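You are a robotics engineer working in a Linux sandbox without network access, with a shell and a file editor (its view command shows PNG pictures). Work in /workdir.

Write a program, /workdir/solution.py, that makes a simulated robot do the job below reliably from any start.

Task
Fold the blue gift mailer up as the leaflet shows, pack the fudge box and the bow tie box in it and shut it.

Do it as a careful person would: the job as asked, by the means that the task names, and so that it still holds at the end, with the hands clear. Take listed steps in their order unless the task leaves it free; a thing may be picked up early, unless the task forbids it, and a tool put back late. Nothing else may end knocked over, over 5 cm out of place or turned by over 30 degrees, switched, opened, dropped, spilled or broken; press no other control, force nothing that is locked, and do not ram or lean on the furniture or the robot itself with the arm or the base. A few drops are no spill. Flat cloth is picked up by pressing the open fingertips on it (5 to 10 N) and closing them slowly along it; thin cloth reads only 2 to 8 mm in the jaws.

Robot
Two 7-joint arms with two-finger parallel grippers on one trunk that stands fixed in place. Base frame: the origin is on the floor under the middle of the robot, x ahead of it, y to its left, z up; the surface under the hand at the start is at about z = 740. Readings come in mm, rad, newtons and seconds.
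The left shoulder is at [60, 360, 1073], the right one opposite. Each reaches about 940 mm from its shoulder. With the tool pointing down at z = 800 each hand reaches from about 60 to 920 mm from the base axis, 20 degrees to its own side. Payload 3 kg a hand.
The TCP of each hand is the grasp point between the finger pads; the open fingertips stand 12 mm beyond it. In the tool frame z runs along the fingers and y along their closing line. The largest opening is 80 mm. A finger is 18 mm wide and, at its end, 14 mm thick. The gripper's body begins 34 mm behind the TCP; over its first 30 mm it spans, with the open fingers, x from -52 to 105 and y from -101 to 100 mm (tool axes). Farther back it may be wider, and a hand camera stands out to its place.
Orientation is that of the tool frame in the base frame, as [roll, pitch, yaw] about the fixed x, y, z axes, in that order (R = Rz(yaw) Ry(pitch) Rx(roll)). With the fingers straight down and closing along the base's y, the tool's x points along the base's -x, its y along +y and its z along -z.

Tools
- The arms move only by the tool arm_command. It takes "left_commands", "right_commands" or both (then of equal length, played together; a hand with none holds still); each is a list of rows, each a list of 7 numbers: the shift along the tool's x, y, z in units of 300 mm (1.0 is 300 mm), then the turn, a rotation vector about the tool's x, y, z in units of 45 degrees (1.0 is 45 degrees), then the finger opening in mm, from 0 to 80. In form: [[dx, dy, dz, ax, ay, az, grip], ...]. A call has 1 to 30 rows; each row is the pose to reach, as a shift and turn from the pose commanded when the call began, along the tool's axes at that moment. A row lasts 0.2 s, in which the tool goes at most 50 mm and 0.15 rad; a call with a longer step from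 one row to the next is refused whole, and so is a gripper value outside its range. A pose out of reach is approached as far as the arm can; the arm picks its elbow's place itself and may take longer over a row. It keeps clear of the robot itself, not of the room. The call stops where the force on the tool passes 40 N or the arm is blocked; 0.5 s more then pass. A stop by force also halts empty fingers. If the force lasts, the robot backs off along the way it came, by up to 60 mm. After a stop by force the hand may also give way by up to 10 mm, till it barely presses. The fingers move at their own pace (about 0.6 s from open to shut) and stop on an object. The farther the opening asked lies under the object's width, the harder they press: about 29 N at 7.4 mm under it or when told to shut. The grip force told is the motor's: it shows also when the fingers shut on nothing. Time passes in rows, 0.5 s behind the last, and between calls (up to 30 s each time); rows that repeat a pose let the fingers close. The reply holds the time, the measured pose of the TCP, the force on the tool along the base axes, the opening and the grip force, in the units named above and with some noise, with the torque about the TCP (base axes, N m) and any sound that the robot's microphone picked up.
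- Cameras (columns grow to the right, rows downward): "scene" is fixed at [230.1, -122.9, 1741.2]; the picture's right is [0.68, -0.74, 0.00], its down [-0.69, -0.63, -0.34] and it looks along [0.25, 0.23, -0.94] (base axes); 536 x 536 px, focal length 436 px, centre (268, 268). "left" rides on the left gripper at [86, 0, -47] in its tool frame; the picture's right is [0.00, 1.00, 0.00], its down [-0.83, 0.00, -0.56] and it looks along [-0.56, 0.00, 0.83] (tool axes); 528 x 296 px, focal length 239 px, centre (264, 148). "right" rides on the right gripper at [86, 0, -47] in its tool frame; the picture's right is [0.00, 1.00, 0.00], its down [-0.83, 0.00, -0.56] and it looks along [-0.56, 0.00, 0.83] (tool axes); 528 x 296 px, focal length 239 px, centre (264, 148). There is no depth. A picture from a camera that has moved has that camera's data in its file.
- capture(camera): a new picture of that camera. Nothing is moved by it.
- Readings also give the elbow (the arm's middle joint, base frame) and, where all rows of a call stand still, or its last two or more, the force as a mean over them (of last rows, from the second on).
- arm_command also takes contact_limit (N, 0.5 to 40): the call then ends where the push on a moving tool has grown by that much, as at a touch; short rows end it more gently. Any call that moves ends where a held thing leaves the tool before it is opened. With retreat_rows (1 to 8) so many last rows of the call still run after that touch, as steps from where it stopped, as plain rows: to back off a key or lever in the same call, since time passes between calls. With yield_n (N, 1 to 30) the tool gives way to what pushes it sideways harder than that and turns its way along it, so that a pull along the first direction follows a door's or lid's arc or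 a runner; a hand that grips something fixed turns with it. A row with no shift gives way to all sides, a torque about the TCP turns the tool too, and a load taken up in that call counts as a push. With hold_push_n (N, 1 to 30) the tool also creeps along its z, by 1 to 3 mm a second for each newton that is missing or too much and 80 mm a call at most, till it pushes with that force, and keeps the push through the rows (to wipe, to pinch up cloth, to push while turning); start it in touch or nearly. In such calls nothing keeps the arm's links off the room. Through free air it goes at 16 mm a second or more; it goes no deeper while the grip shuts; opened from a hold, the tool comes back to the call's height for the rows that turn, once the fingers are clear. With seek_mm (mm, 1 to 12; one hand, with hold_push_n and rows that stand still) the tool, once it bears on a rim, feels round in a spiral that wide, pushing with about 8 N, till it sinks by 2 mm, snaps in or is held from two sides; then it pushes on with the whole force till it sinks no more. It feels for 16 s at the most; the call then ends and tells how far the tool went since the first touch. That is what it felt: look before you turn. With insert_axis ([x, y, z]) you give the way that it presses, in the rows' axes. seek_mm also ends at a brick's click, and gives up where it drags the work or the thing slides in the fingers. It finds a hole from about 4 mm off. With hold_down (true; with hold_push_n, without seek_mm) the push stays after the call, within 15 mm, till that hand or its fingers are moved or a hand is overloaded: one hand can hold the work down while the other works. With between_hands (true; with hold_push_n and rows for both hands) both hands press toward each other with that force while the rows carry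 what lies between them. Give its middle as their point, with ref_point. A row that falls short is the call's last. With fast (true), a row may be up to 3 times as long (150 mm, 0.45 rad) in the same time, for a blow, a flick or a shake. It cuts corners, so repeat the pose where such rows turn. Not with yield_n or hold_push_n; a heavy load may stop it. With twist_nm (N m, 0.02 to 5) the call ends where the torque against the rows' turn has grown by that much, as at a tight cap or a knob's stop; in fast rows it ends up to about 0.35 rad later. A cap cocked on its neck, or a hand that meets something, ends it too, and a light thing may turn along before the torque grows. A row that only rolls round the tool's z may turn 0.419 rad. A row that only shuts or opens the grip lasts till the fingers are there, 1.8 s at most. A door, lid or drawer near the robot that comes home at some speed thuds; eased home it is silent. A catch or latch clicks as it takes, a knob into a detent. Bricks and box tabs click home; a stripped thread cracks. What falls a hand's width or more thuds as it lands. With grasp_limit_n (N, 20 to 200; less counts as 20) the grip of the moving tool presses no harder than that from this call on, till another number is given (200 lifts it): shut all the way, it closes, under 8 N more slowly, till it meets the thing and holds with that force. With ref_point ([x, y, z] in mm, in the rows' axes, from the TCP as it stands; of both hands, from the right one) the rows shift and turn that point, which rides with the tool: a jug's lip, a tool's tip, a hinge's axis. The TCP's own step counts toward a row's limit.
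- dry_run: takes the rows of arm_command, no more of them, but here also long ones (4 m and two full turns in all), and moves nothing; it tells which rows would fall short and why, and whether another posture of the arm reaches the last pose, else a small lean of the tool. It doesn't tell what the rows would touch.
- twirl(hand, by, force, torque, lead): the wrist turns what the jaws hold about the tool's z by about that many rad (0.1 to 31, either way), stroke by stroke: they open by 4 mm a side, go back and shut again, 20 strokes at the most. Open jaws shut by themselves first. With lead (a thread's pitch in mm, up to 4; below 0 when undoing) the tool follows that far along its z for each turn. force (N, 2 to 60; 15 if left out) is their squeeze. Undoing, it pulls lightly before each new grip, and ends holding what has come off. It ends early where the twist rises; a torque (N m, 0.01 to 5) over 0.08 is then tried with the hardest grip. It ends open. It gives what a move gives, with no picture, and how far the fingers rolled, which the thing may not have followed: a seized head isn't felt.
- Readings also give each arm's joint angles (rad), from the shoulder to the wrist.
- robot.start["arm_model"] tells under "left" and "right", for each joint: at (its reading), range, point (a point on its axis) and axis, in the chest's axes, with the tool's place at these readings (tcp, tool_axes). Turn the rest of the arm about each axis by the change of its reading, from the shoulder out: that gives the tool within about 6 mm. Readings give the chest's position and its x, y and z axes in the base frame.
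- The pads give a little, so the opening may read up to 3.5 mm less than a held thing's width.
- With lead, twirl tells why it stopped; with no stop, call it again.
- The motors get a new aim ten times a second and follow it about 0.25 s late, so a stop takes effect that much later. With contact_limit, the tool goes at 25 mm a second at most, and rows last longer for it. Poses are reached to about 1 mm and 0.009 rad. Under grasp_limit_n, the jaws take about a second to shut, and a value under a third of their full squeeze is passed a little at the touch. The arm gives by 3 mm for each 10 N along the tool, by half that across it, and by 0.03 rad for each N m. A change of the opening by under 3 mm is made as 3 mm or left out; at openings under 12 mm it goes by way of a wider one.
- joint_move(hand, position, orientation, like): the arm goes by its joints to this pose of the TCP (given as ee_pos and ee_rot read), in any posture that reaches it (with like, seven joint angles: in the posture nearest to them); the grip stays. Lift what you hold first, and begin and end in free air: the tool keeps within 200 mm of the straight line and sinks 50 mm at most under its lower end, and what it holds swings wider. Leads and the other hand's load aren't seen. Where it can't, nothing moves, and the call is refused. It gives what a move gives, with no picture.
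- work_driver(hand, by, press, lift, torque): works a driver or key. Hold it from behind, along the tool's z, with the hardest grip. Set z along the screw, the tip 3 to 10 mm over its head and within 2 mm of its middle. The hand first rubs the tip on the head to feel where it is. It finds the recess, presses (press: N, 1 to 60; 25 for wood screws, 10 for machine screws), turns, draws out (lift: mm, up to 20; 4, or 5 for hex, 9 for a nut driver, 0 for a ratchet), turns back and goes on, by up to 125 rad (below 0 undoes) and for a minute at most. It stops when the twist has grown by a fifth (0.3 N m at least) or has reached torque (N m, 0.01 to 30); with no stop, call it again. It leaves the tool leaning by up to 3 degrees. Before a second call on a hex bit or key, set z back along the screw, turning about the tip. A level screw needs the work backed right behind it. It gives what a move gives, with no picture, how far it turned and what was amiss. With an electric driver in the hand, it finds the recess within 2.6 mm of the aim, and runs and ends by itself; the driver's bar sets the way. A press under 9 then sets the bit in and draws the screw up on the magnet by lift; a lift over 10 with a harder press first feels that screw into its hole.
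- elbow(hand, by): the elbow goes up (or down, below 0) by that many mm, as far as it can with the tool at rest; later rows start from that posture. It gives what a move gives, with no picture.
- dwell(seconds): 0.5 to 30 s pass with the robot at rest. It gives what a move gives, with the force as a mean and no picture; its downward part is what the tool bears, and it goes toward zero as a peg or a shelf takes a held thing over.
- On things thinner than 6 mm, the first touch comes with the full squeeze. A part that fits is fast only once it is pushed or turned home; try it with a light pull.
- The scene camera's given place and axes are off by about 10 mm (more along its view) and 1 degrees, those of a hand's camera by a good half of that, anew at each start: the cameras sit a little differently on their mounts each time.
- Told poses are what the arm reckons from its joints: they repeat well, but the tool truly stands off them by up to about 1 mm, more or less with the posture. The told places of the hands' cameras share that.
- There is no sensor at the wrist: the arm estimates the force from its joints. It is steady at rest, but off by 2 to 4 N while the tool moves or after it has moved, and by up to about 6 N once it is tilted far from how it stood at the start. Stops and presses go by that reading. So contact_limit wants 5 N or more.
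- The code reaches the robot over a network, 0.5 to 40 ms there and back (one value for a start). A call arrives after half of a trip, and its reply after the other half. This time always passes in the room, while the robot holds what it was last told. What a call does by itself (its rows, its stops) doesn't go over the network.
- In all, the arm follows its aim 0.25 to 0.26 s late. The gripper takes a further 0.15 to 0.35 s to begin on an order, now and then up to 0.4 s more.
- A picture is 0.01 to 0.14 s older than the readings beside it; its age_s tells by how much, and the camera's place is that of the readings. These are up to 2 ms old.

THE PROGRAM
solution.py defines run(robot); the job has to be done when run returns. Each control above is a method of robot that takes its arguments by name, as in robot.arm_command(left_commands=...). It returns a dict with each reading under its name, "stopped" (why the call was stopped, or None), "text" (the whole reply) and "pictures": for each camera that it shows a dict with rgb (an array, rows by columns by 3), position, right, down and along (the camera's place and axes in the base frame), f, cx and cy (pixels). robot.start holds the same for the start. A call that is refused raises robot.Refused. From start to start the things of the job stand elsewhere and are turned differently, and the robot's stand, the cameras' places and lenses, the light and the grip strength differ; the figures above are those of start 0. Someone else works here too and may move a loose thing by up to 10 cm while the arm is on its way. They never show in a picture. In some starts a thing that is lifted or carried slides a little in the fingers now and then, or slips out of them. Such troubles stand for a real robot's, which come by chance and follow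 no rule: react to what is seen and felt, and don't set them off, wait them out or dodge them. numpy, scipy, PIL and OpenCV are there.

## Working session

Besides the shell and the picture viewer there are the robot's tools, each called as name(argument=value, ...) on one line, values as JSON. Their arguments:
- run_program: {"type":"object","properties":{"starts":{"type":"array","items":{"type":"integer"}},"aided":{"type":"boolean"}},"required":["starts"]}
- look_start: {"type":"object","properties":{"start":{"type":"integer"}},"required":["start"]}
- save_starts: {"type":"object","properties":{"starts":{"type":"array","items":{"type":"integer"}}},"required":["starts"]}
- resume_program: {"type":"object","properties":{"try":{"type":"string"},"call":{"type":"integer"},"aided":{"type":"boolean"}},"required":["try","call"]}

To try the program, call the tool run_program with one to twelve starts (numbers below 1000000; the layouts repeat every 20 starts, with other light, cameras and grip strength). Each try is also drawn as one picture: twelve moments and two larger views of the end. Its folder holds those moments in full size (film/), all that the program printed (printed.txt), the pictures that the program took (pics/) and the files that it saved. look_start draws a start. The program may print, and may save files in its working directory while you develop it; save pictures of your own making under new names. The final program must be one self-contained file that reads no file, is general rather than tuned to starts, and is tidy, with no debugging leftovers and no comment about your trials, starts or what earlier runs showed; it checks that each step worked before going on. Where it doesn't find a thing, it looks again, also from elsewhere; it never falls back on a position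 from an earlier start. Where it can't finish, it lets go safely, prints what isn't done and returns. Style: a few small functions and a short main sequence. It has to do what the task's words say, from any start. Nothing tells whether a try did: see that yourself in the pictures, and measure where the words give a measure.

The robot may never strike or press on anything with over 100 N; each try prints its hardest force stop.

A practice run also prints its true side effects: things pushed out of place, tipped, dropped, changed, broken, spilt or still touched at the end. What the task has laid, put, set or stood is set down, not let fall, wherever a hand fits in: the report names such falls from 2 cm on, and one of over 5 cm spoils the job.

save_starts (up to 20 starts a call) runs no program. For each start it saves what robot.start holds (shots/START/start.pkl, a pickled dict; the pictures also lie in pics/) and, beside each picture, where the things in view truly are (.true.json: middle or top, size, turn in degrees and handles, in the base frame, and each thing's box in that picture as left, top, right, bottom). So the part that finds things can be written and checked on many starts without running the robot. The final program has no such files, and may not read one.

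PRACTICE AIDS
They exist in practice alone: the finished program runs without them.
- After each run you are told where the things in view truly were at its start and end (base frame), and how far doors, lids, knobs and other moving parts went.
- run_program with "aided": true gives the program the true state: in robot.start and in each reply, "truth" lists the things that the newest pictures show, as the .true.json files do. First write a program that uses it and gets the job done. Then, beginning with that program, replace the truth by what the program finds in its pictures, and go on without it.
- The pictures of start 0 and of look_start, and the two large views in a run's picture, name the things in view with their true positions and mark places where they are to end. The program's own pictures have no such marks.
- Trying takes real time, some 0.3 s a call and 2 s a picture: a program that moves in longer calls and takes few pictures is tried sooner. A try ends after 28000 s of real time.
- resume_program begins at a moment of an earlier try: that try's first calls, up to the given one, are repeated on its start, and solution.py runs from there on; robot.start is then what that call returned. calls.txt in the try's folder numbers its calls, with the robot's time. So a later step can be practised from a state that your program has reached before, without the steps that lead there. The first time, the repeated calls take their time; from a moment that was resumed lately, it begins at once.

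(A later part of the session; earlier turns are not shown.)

```bash
cd /workdir; ls dev; cat dev/B; cat dev/go.sh; grep -n dwell runs/079_start12/calls.txt | tail -5
```

```text
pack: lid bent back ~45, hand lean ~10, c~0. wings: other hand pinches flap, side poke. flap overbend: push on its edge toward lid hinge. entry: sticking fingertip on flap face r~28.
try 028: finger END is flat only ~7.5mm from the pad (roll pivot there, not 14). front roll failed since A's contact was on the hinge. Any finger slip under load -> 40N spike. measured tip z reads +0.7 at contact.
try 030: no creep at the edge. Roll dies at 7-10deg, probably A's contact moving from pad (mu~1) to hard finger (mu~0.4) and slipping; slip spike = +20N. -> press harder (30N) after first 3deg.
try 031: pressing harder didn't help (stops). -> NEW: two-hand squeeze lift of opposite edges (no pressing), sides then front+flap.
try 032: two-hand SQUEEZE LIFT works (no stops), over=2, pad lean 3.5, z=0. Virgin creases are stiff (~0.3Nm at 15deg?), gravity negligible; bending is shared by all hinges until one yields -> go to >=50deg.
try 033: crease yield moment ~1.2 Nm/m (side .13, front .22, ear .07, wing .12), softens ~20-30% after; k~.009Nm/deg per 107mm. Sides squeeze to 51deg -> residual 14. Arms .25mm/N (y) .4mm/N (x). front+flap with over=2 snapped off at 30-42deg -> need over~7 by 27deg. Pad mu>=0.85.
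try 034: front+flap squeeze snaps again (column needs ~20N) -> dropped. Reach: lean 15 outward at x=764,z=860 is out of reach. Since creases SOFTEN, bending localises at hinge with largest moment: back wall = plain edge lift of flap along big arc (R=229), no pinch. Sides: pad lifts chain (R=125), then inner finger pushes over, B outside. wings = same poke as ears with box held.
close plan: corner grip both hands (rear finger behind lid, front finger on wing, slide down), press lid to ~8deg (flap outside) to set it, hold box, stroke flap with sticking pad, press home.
## Context 4
try 035: far holder can't hold the floor down in roll, and system compliance ~1.3mm/N => overshoot 5 too small. -> holder on FLOOR, overshoot ~9.
try 072: CLOSING onto a thing always gives ~19N (even 1mm under); only OPENING gives spring law 3.9N/mm. pad friction ate 21N of palm. err>10mm resets commanded pose (press lost) -> use hold_push_n
try 073: opening 5->8.3 still 21N (20N rule always). both walls 88/90, 28N for 2.4s at g=11.5 -> rwt only 69 (back stayed 88). suspect crease moments on 7mm lever (~1N/deg) -> hold longer
try 074: no creep; rwt 69.5 is a HARD stop with inner wall untouched (total 268) -> tab stands on floor beside slot. so clamp g=7 then open only to 10 under push
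try 075: open to 10.4 -> again 69 (foot y=85.5). Tabs/slots are REAL (tab to 227, touches floor at rwt 69.5; needs foot y>=86). must pass 71 while clamped -> rock about y under push
try 076: clamp 6.7 + hold_push 27 + ROCK +-3deg about tool y (ref palm) -> CLICK at once.
try 077: BOTH SIDES CLICKED (tray done). left split is lwt 99/liw 61, tab drags on floor, clamp stuck at w=19 until push+2 rocks
try 078: left: pressing deeper doesn't help (self-locking); first ROCK frees + clicks. -> home = rock loop (14,26,26,28..). resume 077_start12 call 368 = tray done.
plan: wings by side poke (front holder), flap deep pinch + lid back (l -95, f<=118), pack w/o holder, close: holder lean 75 on wall top (y=91.5), other hand CUPS lid/flap corner (w~50, lean 35, f 107 at l 60)
B
arm.py
chk1.py
chk2.py
chk3.py
chk4.py
e1.py
go.sh
lib0.py
model.py
mute.py
mute2.py
st.py
st_old.py
t1.py
t2.py
t3.py
t4.py
t5.py
u1.py
u2.py
u3.py
u4.py
u5.py
u6.py
v1.py
x.py
x1.py
x2.py
x3.py
x4.py
x5.py
x6.py
y1.py
y2.py
y3.py
y4.py
y5.py
dev/u1.py dev/u2.py dev/u3.py dev/u4.py dev/u5.py dev/u6.py
#!/bin/bash
# usage: go.sh "s0 s1" [extra files] : builds solution.py running those stages
cd /workdir; { cat dev/lib0.py dev/st.py $2; echo "def main(b):"; for s in $1; do echo "    $s(b); b.last=b.r.dwell(seconds=.5); print('END $s t',b.last['clock'])"; done; } > solution.py; python3 -m py_compile solution.py
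399:399 533.5 s dwell
420:420 561.4 s dwell
425:425 570.2 s dwell
444:444 592.2 s dwell
458:458 612.5 s dwell
```

```bash
cd /workdir; cat dev/lib0.py | cut -c1-220; wc dev/*.py
```

```text
import numpy as np, cv2, pickle
from scipy.spatial.transform import Rotation as Rot, Slerp
np.set_printoptions(precision=1,suppress=True,linewidth=200)
def unit(v):
    v=np.asarray(v,float); return v/np.linalg.norm(v)
def Rz(a): return Rot.from_euler('z',a,degrees=True).as_matrix()
def Ry(a): return Rot.from_euler('y',a,degrees=True).as_matrix()
def Rx(a): return Rot.from_euler('x',a,degrees=True).as_matrix()
DOWN=np.diag([-1.,1,-1])
CAM_P=np.array([86.,0,-47]); CAM_R=np.array([[0,1,0],[-0.83,0,-0.56],[-0.56,0,0.83]]).T
CAM_R=Rot.from_matrix(CAM_R).as_matrix()
H=('left','right')
class Halt(Exception): pass
class Bot:
    def __init__(s,robot):
        s.r=robot; s.last=robot.start; s.cmd={}; s.grip={}
        for h in H: s.sync(h); s.grip[h]=min(80,s.last[h+'_width'])
    def meas(s,h):
        return np.array(s.last[h+'_ee_pos'],float),Rot.from_euler('xyz',s.last[h+'_ee_rot']).as_matrix()
    def sync(s,h): s.cmd[h]=s.meas(h)
    def go(s,goals,speed=45,turn=0.14,hold=0,**kw):
        """goals: hand -> list of (p,R,grip); same length"""
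        n=len(next(iter(goals.values())))
        rows={h:[] for h in goals}
        cur={h:s.cmd[h]+(s.grip[h],) for h in goals}
        for i in range(n):
            nxt={}
            k=1
            for h in goals:
                p,R,g=goals[h][i]
                p=cur[h][0] if p is None else np.array(p,float); R=cur[h][1] if R is None else R; g=cur[h][2] if g is None else g
                nxt[h]=(p,R,g)
                k=max(k,np.linalg.norm(p-cur[h][0])/speed,Rot.from_matrix(cur[h][1].T@R).magnitude()/turn)
            k=int(np.ceil(k-1e-6))
            for h in goals:
                p0,R0,g0=cur[h]; p,R,g=nxt[h]; rv=Rot.from_matrix(R0.T@R).as_rotvec()
                for j in range(1,k+1):
                    rows[h].append((p0+(p-p0)*j/k,R0@Rot.from_rotvec(rv*j/k).as_matrix(),g))
            cur=nxt
        for h in goals: rows[h]+=[rows[h][-1]]*hold
        N=len(next(iter(rows.values())))
        for a in range(0,N,30):
            args={}
            for h in goals:
                p0,R0=s.cmd[h]
                args[h+'_commands']=[[float(x) for x in np.r_[R0.T@(p-p0)/300,Rot.from_matrix(R0.T@R).as_rotvec()/(np.pi/4),g]] for p,R,g in rows[h][a:a+30]]
            s.last=s.r.arm_command(**args,**kw)
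            for h in goals:
                p,R,g=rows[h][a:a+30][-1]; s.cmd[h]=(p,R); s.grip[h]=g
            note=[l for l in s.last['text'].split('\n') if l.split(':')[0] not in s.last and not l.startswith('stopped')] + [f'{k}={v}' for k,v in s.last.items() if not any(w in k for w in ('left','right','chest','clock'
            if note: print('NOTE',' | '.join(note)[:300])
            if s.last['stopped']:
                print('STOP',s.last['stopped'][:150])
                for h in goals: s.sync(h)
                if 'contact_limit' not in kw and 'left the tool' not in s.last['stopped']: raise Halt()
                break
            for h in goals:
                e=s.meas(h)[0]-s.cmd[h][0]; er=Rot.from_matrix(s.meas(h)[1].T@s.cmd[h][1]).magnitude()
                if np.linalg.norm(e)>14 or er>.09: 
                    print('SHORT',h,e,round(er,2),s.last[h+'_force'],s.last[h+'_joint angles']); p,R=s.cmd[h]; p0,R0=s.meas(h)
                    print(s.r.dry_run(**{h+'_commands':[[float(x) for x in np.r_[R0.T@(p-p0)/300,Rot.from_matrix(R0.T@R).as_rotvec()/(np.pi/4),s.grip[h]]]]})['text'][:400]); raise Halt()
        return s.last
    def mv(s,h,p=None,R=None,g=None,**kw): return s.go({h:[(p,R,g)]},**kw)
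    def snap(s,cam,name=None):
        r=s.r.capture(camera=cam); s.shot=r; pic=r['pictures'][cam]
        if name:
            cv2.imwrite(name+'.png',pic['rgb'][:,:,::-1]); pickle.dump(r,open(name+'.pkl','wb'))
        return pic
    def show(s,tag=''):
        for h in H:
            p,R=s.meas(h)
            print(tag,h,'t',s.last['clock'],'p',p,'err',p-s.cmd[h][0],'F',s.last[h+'_force'],'w',s.last[h+'_width'])
def truth(r): return {t['name'].replace('blue gift mailer ',''):t for t in r['truth']}

TIP=12.
class Fr:
    def __init__(s,c,yaw): s.c=np.array([c[0],c[1],740.]); s.M=Rz(yaw)
    def pose(s,tip,R,g=None,off=(0,0,0)):
        """tool pose with the tool point (off from the tip centre) at tip, both in the mailer frame"""
        Rw=s.M@R; return s.c+s.M@np.array(tip,float)-Rw@(np.array([0,0,TIP])+off),Rw,g
    def loc(s,b,h):
        p,R=b.meas(h); return s.M.T@(p+R[:,2]*TIP-s.c)
MUTE=set()
def angs(b,tag,cams=('scene',),names=None):
    T={}
    for c in cams:
        b.snap(c); T.update(truth(b.shot))
    m=T.get('blue gift mailer')
    short=lambda n:''.join(w[0] for w in n.split())
    print(tag,m and (m['centre'],m['yaw'],m['tilt']),' '.join(f"{short(n)}={t['now']:.0f}" for n,t in sorted(T.items()) if 'now' in t and abs(t['now'])>0.5 and short(n) not in MUTE))
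    return T

def tool(cam,lx=0,ly=0): return Rx(-ly)@Ry(lx)@Rz(cam)@DOWN
def finger(F,pt,R,w,side,out=0,ox=0):
    """pose with the pad corner (or `out` mm outside it) of the finger lying toward `side` at pt"""
    k=np.sign((R.T@np.array(side,float))[1]); return F.pose(pt,R,w,off=(ox,k*(w/2+out),0))
def cs(a): return np.cos(np.radians(a)),np.sin(np.radians(a))
def frame(b):
    b.snap('scene'); m=truth(b.shot)['blue gift mailer']; return Fr(m['centre'],m['yaw']+90)
def force(b,F,h): return F.M.T@np.array(b.last[h+'_force'])
def flip_arc(L,a,r_end):
    """pad corner (distance from hinge along the flat panel, height) for panel angle a"""
    c,s=cs(a)
    if a<=45: return (L-4-.03*a)*c,L*s-.7*(1-a/45)
    if a<=90:
        t=(a-45)/45; return (L-5.4*(1-t))*c+1.5*t,L*.707+(r_end+1.5-L*.707)*t
    return r_end*c+1.5*s,1.5+r_end*s-1.5*c

def run(robot):
    try: main(Bot(robot))
    except Halt: print('halted')
def err(b,F,h): return F.M.T@(b.meas(h)[0]-b.cmd[h][0])

def elbow(b,h,z=1180):
    d=z-b.last[h+'_elbow'][2]
    if abs(d)>25: b.last=b.r.elbow(hand=h,by=float(d)); b.sync(h)
def q(b,h): return np.round(b.last[h+'_joint angles'],2).tolist()
   20    80  1178 dev/arm.py
   15    45   851 dev/chk1.py
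   16    48  1531 dev/chk2.py
    8    24   429 dev/chk3.py
    8    39   531 dev/chk4.py
   29    81  1775 dev/e1.py
  117   446  6031 dev/lib0.py
   73   240  3767 dev/model.py
    1     1    13 dev/mute.py
    2     7   173 dev/mute2.py
  101   540  7732 dev/st.py
   80   236  4638 dev/st_old.py
   28    98  2211 dev/t1.py
   24    58  1234 dev/t2.py
   37   153  2784 dev/t3.py
   16    73  1277 dev/t4.py
   12    45   829 dev/t5.py
   70   280  5820 dev/u1.py
   35   108  2510 dev/u2.py
   31   103  2272 dev/u3.py
  126   502  9676 dev/u4.py
   36   151  2928 dev/u5.py
   91   327  5842 dev/u6.py
   22    83  1822 dev/v1.py
   10    26   436 dev/x.py
   28    59  1299 dev/x1.py
   22    36  1079 dev/x2.py
   11    27   818 dev/x3.py
   17    39  1171 dev/x4.py
   20    51  1327 dev/x5.py
   12    26   833 dev/x6.py
   37   110  2793 dev/y1.py
   17    47  1177 dev/y2.py
   31    85  1857 dev/y3.py
   11    28   484 dev/y4.py
   27    98  1988 dev/y5.py
 1241  4400 83116 total
```

```bash
cd /workdir; cat dev/st.py | cut -c1-260; echo ------; cat dev/v1.py; echo -----; cat dev/model.py
```

```text
Z=np.array([0,0,1.]); SIDE={'left':1,'right':-1}; OTHER={'left':'right','right':'left'}
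def frame(b):
    for c in ('scene','left','right'):
        b.snap(c); m=truth(b.shot).get('blue gift mailer')
        if m: return Fr(m['centre'],m['yaw']+90)
def now(b,name,cams=('scene','left','right')):
    for c in cams:
        b.snap(c); m=truth(b.shot).get(name)
        if m: return m['now']
def calm(b,h,least=.7):
    if b.last[h+'_joint angles'][5]<least: b.last=b.r.elbow(hand=h,by=-120.)
    b.sync(h)
def press(b,h,want,zero):
    for _ in range(4):
        miss=want-(b.last[h+'_force'][2]-zero)
        if abs(miss)<2.5: break
        b.mv(h,b.cmd[h][0]-Z*min(miss*.35,6),speed=3)
def lean(o,deg): return Rot.from_rotvec(np.cross(Z,o)*np.radians(deg)).as_matrix()
def park(b,h,x=450,z=1000): b.mv(h,[x,330*SIDE[h],z])
def raise_edges(b,F,edges,upto,OV=(2,2,2,2)):
    """edges: hand -> (hinge, outward, length, camera side)"""
    pads={h:padder(F,e[0],e[1],e[3]) for h,e in edges.items()}; L={h:e[2] for h,e in edges.items()}
    def go(path,**kw): b.go({h:[pads[h](u,z,80,3.5) for u,z in path(L[h])] for h in edges},**kw)
    def log(t): print(t,[(round(float(force(b,F,h)[:2]@edges[h][1]),1),round(float(force(b,F,h)[2]),1),round(float(err(b,F,h)[:2]@edges[h][1]),1)) for h in edges],end=' ')
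    go(lambda L:[(L+8,70)])
    for h in edges: calm(b,h)
    go(lambda L:[(L+8,10)],speed=25)
    for h in edges: b.sync(h)
    go(lambda L:[(L+8,0)],speed=4); go(lambda L:[(L-OV[0],-.5)],speed=2); log('p')
    for A in upto:
        go(lambda L:[(L*cs(a)[0]+1.2*cs(a)[1]-np.interp(a,(0,27,35,55),OV),L*cs(a)[1]) for a in A],speed=4); log(A[-1]); angs(b,'',('scene',))
    go(lambda L:[(L+8,L*cs(A[-1])[1]),(L+8,70)],speed=15)
def s0(b):
    park(b,'right'); park(b,'left')
    raise_edges(b,frame(b),{'left':((0,163),(0,1),60,0),'right':((0,-163),(0,-1),60,0)},[range(3,49,3)])
    park(b,'right'); park(b,'left'); angs(b,'s0',('scene',))
def hold(b,F,h,x,y,w,want=20):
    s=SIDE[h]; P=lambda z:F.pose([x,y*s,z],tool(-90*s,ly=23*s),w,off=(9,0,0))
    b.go({h:[F.pose([x,(y+40)*s,110],tool(-90*s,ly=23*s),w)]}); calm(b,h,.5); b.go({h:[P(14)]},speed=25); b.sync(h); zero=b.last[h+'_force'][2]
    b.go({h:[P(-2)]},speed=4); press(b,h,want,zero)
def unhold(b,F,h):
    p=b.cmd[h][0]; b.mv(h,p+16*Z,speed=5); b.mv(h,p+F.M@[0,45*SIDE[h],110],speed=30)
BETA=15
def arc(L,a,d=8):
    """pad corner (out from the hinge, height) that holds a panel at angle a"""
    c,s=cs(a); cb,sb=cs(BETA)
    if a>90-BETA: return (L-d)*c+1.5*s,1.5+(L-d)*s-1.5*c
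    pre=1.5*np.clip((50-a)/25,0,1)
    return L*c+1.5*s-d*sb-pre*cb,max(1.5+L*s-1.5*c-d*cb+pre*sb,4.4)
def padder(F,hinge,o,cam):
    o=np.array([*o,0.]); hinge=np.array([*hinge,0.])
    return lambda u,z,w=80,t=BETA:finger(F,hinge+o*u+Z*z,lean(o,t)@tool(cam),w,o)
def flip(b,h,pad,L,upto):
    b.go({h:[pad(L+8,14)]},speed=25); b.sync(h); b.go({h:[pad(L+6,4.4)]},speed=4)
    b.go({h:[pad(*arc(L,a)) for a in np.linspace(10,upto,14)]},speed=6)
def edge_path(L,a,over,beta,d):
    """pad corner for a panel at angle a whose edge is d up the pad"""
    c,s=cs(a); cb,sb=cs(beta); return L*c+1.3*s-d*sb-over*cb,1.3+L*s-1.3*c-d*cb+over*sb*(d>0),80,beta
def face_path(r,a,beta):
    c,s=cs(a); return r*c+1.5*s,1.5+r*s-1.5*c,80,beta
def seat(b,h,pad,L,over):
    b.go({h:[pad(L+8,10,80,3.5)]},speed=25); b.sync(h); b.go({h:[pad(L+8,0,80,3.5)]},speed=4); b.go({h:[pad(L-over,-.3,80,3.5)]},speed=2)
def log(b,F,h,t,cams=None): print(force(b,F,h),err(b,F,h),force(b,F,OTHER[h]),end=''); angs(b,t,cams or (h,'scene'))
def s1(b):
    F=frame(b); h='right'; pad=padder(F,(-56.6,25),(-1,0),90); L=62.8
    b.go({h:[pad(72,100,80,3.5)]}); calm(b,h); hold(b,F,'left',0,152,76); seat(b,h,pad,L,5); log(b,F,h,'seat')
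    P=lambda a:edge_path(L,a,np.interp(a,(0,30,45,60),(5,3,3,0)),np.interp(a,(20,50),(3.5,15)),np.interp(a,(40,75),(0,12)))
    for A in (range(3,19,3),range(21,37,3),range(40,76,5)):
        b.go({h:[pad(*P(a)) for a in A]},speed=6); log(b,F,h,A[-1])
    b.go({h:[pad(*face_path(51,a,15)) for a in (90,100,110,120,130,138)]},speed=6,hold=1); log(b,F,h,138)
    b.go({h:[pad(*face_path(51,a,15)) for a in (120,100,80)]+[pad(28,55),pad(38,120)]},speed=15); angs(b,'s1',(h,))
def s2(b):
    h='right'; F=frame(b); pad=padder(F,(56.6,25),(1,0),90); L=228.9
    b.go({h:[pad(L+8,100,80,3.5)]}); calm(b,h); seat(b,h,pad,L,4.5); log(b,F,h,'seat')
    P=lambda a:edge_path(L,a,np.interp(a,(0,10,40,60),(4.5,5,4,2)),np.interp(a,(15,40),(3.5,15)),np.interp(a,(35,65),(0,16)))
    for A in (range(1,13,1),range(14,31,2),range(33,67,3)):
        b.go({h:[pad(*P(a)) for a in A]},speed=12); log(b,F,h,A[-1])
    for A in (range(70,121,5),range(125,146,5),(150,)):
        b.go({h:[pad(*face_path(210,a,np.interp(a,(70,120),(15,0)))) for a in A]},speed=20,hold=1); log(b,F,h,A[-1])
    b.go({h:[pad(*face_path(210,a,0)) for a in range(140,69,-10)]+[pad(85,260,80,0)]},speed=30); angs(b,'s2',(h,'scene'))
from scipy.optimize import least_squares
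def fk(m,q):
    R=np.eye(3); t=np.zeros(3); pts=[]
    for a,p,ax,qq in zip(m['at'],np.array(m['point']),np.array(m['axis']),q):
        pts.append(R@p+t); Q=Rot.from_rotvec(ax*(qq-a)).as_matrix(); t=R@(p-Q@p)+t; R=R@Q
    return R@m['tcp']+t,R@np.array(m['tool_axes']).T,pts
def swivel(h,P):
    u=unit(P[4]-P[0]); up=unit(Z-u*u[2]); e=P[3]-P[0]
    return np.arctan2(e@np.cross(up,u)*SIDE[h],e@up)
ARM={}
def psi(b,h): return round(np.degrees(swivel(h,fk(ARM[h],b.last[h+'_joint angles'])[2])))
def posture(b,h,p,R,deg):
    m=ARM[h]; lo,hi=np.array(m['range']).T+[[.1],[-.1]]; lo[5]=.2; lo[:2],hi[0]=((-2.7,.05),2.7) if deg>20 else ((-1.4,-1.5),1.4); chest=np.array(b.last['chest position'])
    def f(q):
        a,B,P=fk(m,q); return np.r_[(a+chest-p)/50,Rot.from_matrix(B.T@R).as_rotvec()*3,swivel(h,P)-np.radians(deg)]
    best=min((least_squares(f,[-deg/70,.3+deg/100,deg/50,2.2,q5,.9,q7],bounds=(lo,hi),max_nfev=30) for q5 in (-1.3,1.3) for q7 in (-2,.5)),key=lambda r:r.cost)
    b.last=b.r.joint_move(hand=h,position=p.tolist(),orientation=Rot.from_matrix(R).as_euler('xyz').tolist(),like=best.x.tolist()); b.sync(h)
    if best.cost>1e-3 or abs(psi(b,h)-deg)>8: print('posture',h,deg,psi(b,h),round(best.cost,3),q(b,h))
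def stage(b,F,h,R,deg,x=-20):
    p,Rw,_=F.pose([x,290*SIDE[h],210],R); b.mv(h,p); posture(b,h,p,Rw,deg)
ARM.update({'left': {'at': [0.13614, -0.09582, 0.08954, 2.19493, 0.00995, 1.04196, 0.22113], 'range': [[-2.86234, 2.86234], [-1.72788, 1.72788], [-2.86234, 2.86234], [0.10472, 3.03687], [-2.86234, 2.86234], [-0.57596, 3.12414], [-3.64774, 2.07694]], 'point': [
------
MUTE={'rwt','rbe','rfe','riw','row','lwt','lbe','lfe','liw','low'}
def wing(b,F,h):
    s=SIDE[h]; R=tool(90*s,ly=60*s); B=lambda pt:ball(F,pt,R,80,(1,0,0))
    def P(p):
        c,sn=cs(p); a=np.interp(p,(50,120),(40,30)); return B([60-a*sn+9.5*c,s*(82+a*c+9.5*sn),116])
    stage(b,F,h,R,0); b.go({h:[B([78,175*s,125]),B([78,122*s,116])]},speed=30); b.sync(h)
    for A in (range(0,31,10),range(40,91,10),[100,110,120,130,140]):
        b.go({h:[P(p) for p in A]},speed=8); log(b,F,h,A[-1],('scene',h))
    wait(b,4); b.go({h:[P(110),P(80),B([25,175*s,125])]},speed=30); stage(b,F,h,tool(0),55); angs(b,'',('scene',))
def g1(b,h='left'): F=frame(b); grab_front(b,F,OTHER[h],88.5); wing(b,frame(b),h); drop_front(b,F,OTHER[h])
def g2(b,h='right'): F=frame(b); grab_front(b,F,OTHER[h],88.5); wing(b,frame(b),h)
O=np.array([58.2,64.4])
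def dirv(a): return np.array([-cs(a)[1],cs(a)[0]])
def on_flap(F,h,l,f,r,w):
    p=O+109.4*dirv(l)+r*dirv(l+f); return F.pose([p[0],22*SIDE[h],p[1]],Ry(-(l+f))@tool(-90*SIDE[h]),w)
def g3(b,h='right'):
    b.grip[OTHER[h]]=0; F=frame(b); P=lambda l,f,r=19,w=0:on_flap(F,h,l,f,r,w); R=tool(-90*SIDE[h])
    stage(b,F,h,R,55,60); b.go({h:[F.pose([62,170*SIDE[h],270],R,50),P(-1,0,85,50)]}); b.go({h:[P(-1,0,19,50)]},speed=20); b.sync(h); b.go({h:[P(-1,0)]},hold=3); print(b.last[h+'_width'],q(b,h))
    for A in ([(-8,0),(-16,0),(-24,5)],[(-30,15),(-36,30),(-45,45)],[(-55,60),(-65,75),(-75,90)],[(-85,103),(-95,116)]):
        b.go({h:[P(*a) for a in A]},speed=8,turn=.06); print(b.last[h+'_width'],end=''); log(b,F,h,A[-1],('scene',h))
    wait(b,4); b.go({h:[P(-95,116,19,30)]},hold=2); b.go({h:[P(-75,95,40,60),P(-55,72,85,60)]},speed=20); angs(b,'',('scene',h))
    b.go({h:[F.pose([100,170*SIDE[h],270],R)]}); stage(b,F,h,tool(0),55); drop_front(b,F,OTHER[h]); angs(b,'',('scene',))
-----
import numpy as np
from scipy.spatial.transform import Rotation as Rot
from scipy.spatial import cKDTree, ConvexHull
def mir(p): return [(x,-y) for x,y in p]
def flipx(p): return [(-x,y) for x,y in p]
def sym(p): return p+mir(p)[::-1]
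EAR=[(58.5,89.8),(58.5,138),(60.5,140),(102,140),(115.5,117),(117.5,89.8)]
WING=[(121.5,82),(127,97),(134,108),(146,120),(168,134),(204,134),(221,82)]
PAN={'floor':(None,None,None,sym([(-56.6,93.3),(56.6,93.3)])),
 'fw':('floor',(-56.6,0),(0,1),sym([(-56.6,89.8),(-119.4,89.8)])),
 'bw':('floor',(56.6,0),(0,-1),sym([(56.6,89.8),(119.4,89.8)])),
 'l':('bw',(119.4,0),(0,-1),sym([(119.4,82),(228.8,82)])),
 'tf':('l',(228.8,0),(0,-1),sym([(228.8,76),(265,76),(279,70),(285.5,56)]))}
for s,n,f in((1,'l',lambda p:p),(-1,'r',mir)):
    PAN[n+'fe']=('fw',(0,89.8*s),(s,0),f(flipx(EAR))); PAN[n+'be']=('bw',(0,89.8*s),(s,0),f(EAR))
    PAN[n+'lw']=('l',(0,82*s),(s,0),f(WING))
    PAN[n+'ow']=('floor',(0,93.3*s),(s,0),f([(-57.5,93.3),(57.5,93.3),(57.5,156.2),(-57.5,156.2)]))
    PAN[n+'wt']=(n+'ow',(0,156.2*s),(s,0),f([(-54,156.2),(54,156.2),(54,163.2),(-54,163.2)]))
    PAN[n+'iw']=(n+'wt',(0,163.2*s),(s,0),f([(-53.5,163.2),(53.5,163.2),(50.5,223),(-50.5,223)]))
def frames(A):
    T={}
    for n,(par,piv,ax,poly) in PAN.items():
        if par is None: T[n]=(np.eye(3),np.zeros(3)); continue
        R=Rot.from_rotvec(np.radians(A.get(n,0))*np.array([*ax,0.])).as_matrix(); p=np.array([*piv,1.5])
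        R0,t0=T[par]; T[n]=(R0@R,R0@(p-R@p)+t0)
    return T
def polys(A):
    T=frames(A); return {n:np.array([(x,y,1.5) for x,y in PAN[n][3]])@T[n][0].T+T[n][1] for n in PAN}
def fill(P,step=3):
    out=[]
    for i in range(1,len(P)-1):
        a,b,c=P[0],P[i],P[i+1]; k=int(max(np.linalg.norm(b-a),np.linalg.norm(c-a),np.linalg.norm(c-b))/step)+1
        u,v=np.meshgrid(np.arange(k+1)/k,np.arange(k+1)/k); m=u+v<=1+1e-9
        out.append(a+u[m][:,None]*(b-a)+v[m][:,None]*(c-a))
    return np.vstack(out)
def boxpts(*sl):
    return np.array([(x,y,z) for (x0,x1,y0,y1,z) in sl for x in (x0,x1) for y in (y0,y1)],float)
def hand(w):
    h=w/2; P={}
    for s,n in((1,'f+'),(-1,'f-')):
        P[n]=boxpts((-9,9,s*h,s*(h+14),12),(-9,9,s*h,s*(h+14),-7),(-10.5,10.5,s*h,s*(h+26),-25),(-10.5,10.5,s*h,s*(h+26),-34))
    P['body']=boxpts((-20,20,-95,95,-34),(-30,30,-102,102,-55),(-32,32,-102,102,-100))
    P['block']=boxpts((-52,-26,-19,19,-46),(-52,-26,-19,19,-90))
    P['cam']=np.array([(x,y,z) for x,z in((72,-58),(90,-43),(108,-68),(90,-84)) for y in(-18,18)],float)
    P['strut']=np.array([(x,y,z) for x,z in((30,-92),(30,-106),(84,-68),(84,-80)) for y in(-6,6)],float)
    P['wrist']=np.array([(r*np.cos(a),r*np.sin(a),z) for r,z in((45,-100),(48,-190),(58,-200),(58,-300)) for a in np.arange(12)*np.pi/6])
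    return P
_c={}
def hulls(w):
    w=round(w)
    if w not in _c:
        _c[w]={}
        for n,p in hand(w).items():
            H=ConvexHull(p); _c[w][n]=(H.equations,np.vstack([fill(p[t],5) for t in H.simplices]))
    return _c[w]
def dist(pose,pts):
    """approx signed distance of each hand part to points"""
    p,R,w=pose; q=(pts-p)@R
    return {n:(q@E[:,:3].T+E[:,3]).max(1).min() for n,(E,_) in hulls(w).items()}
def report(pose,A=None,other=None,lim=6):
    p,R,w=pose; out=[]
    for n,v in hand(w).items():
        z=(v@R.T+p)[:,2].min()
        if z<lim: out.append(f'{n}/table {z:.0f}')
    if A is not None:
        for k,P in polys(A).items():
            for n,d in dist(pose,fill(P)).items():
                if d-1.5<lim and P[:,2].max()>3: out.append(f'{n}/{k} {d-1.5:.0f}')
    if other is not None:
        for k,(_,S) in hulls(other[2]).items():
            for n,d in dist(pose,S@other[1].T+other[0]).items():
                if d<lim+6: out.append(f'{n}/H.{k} {d:.0f}')
    return out
```

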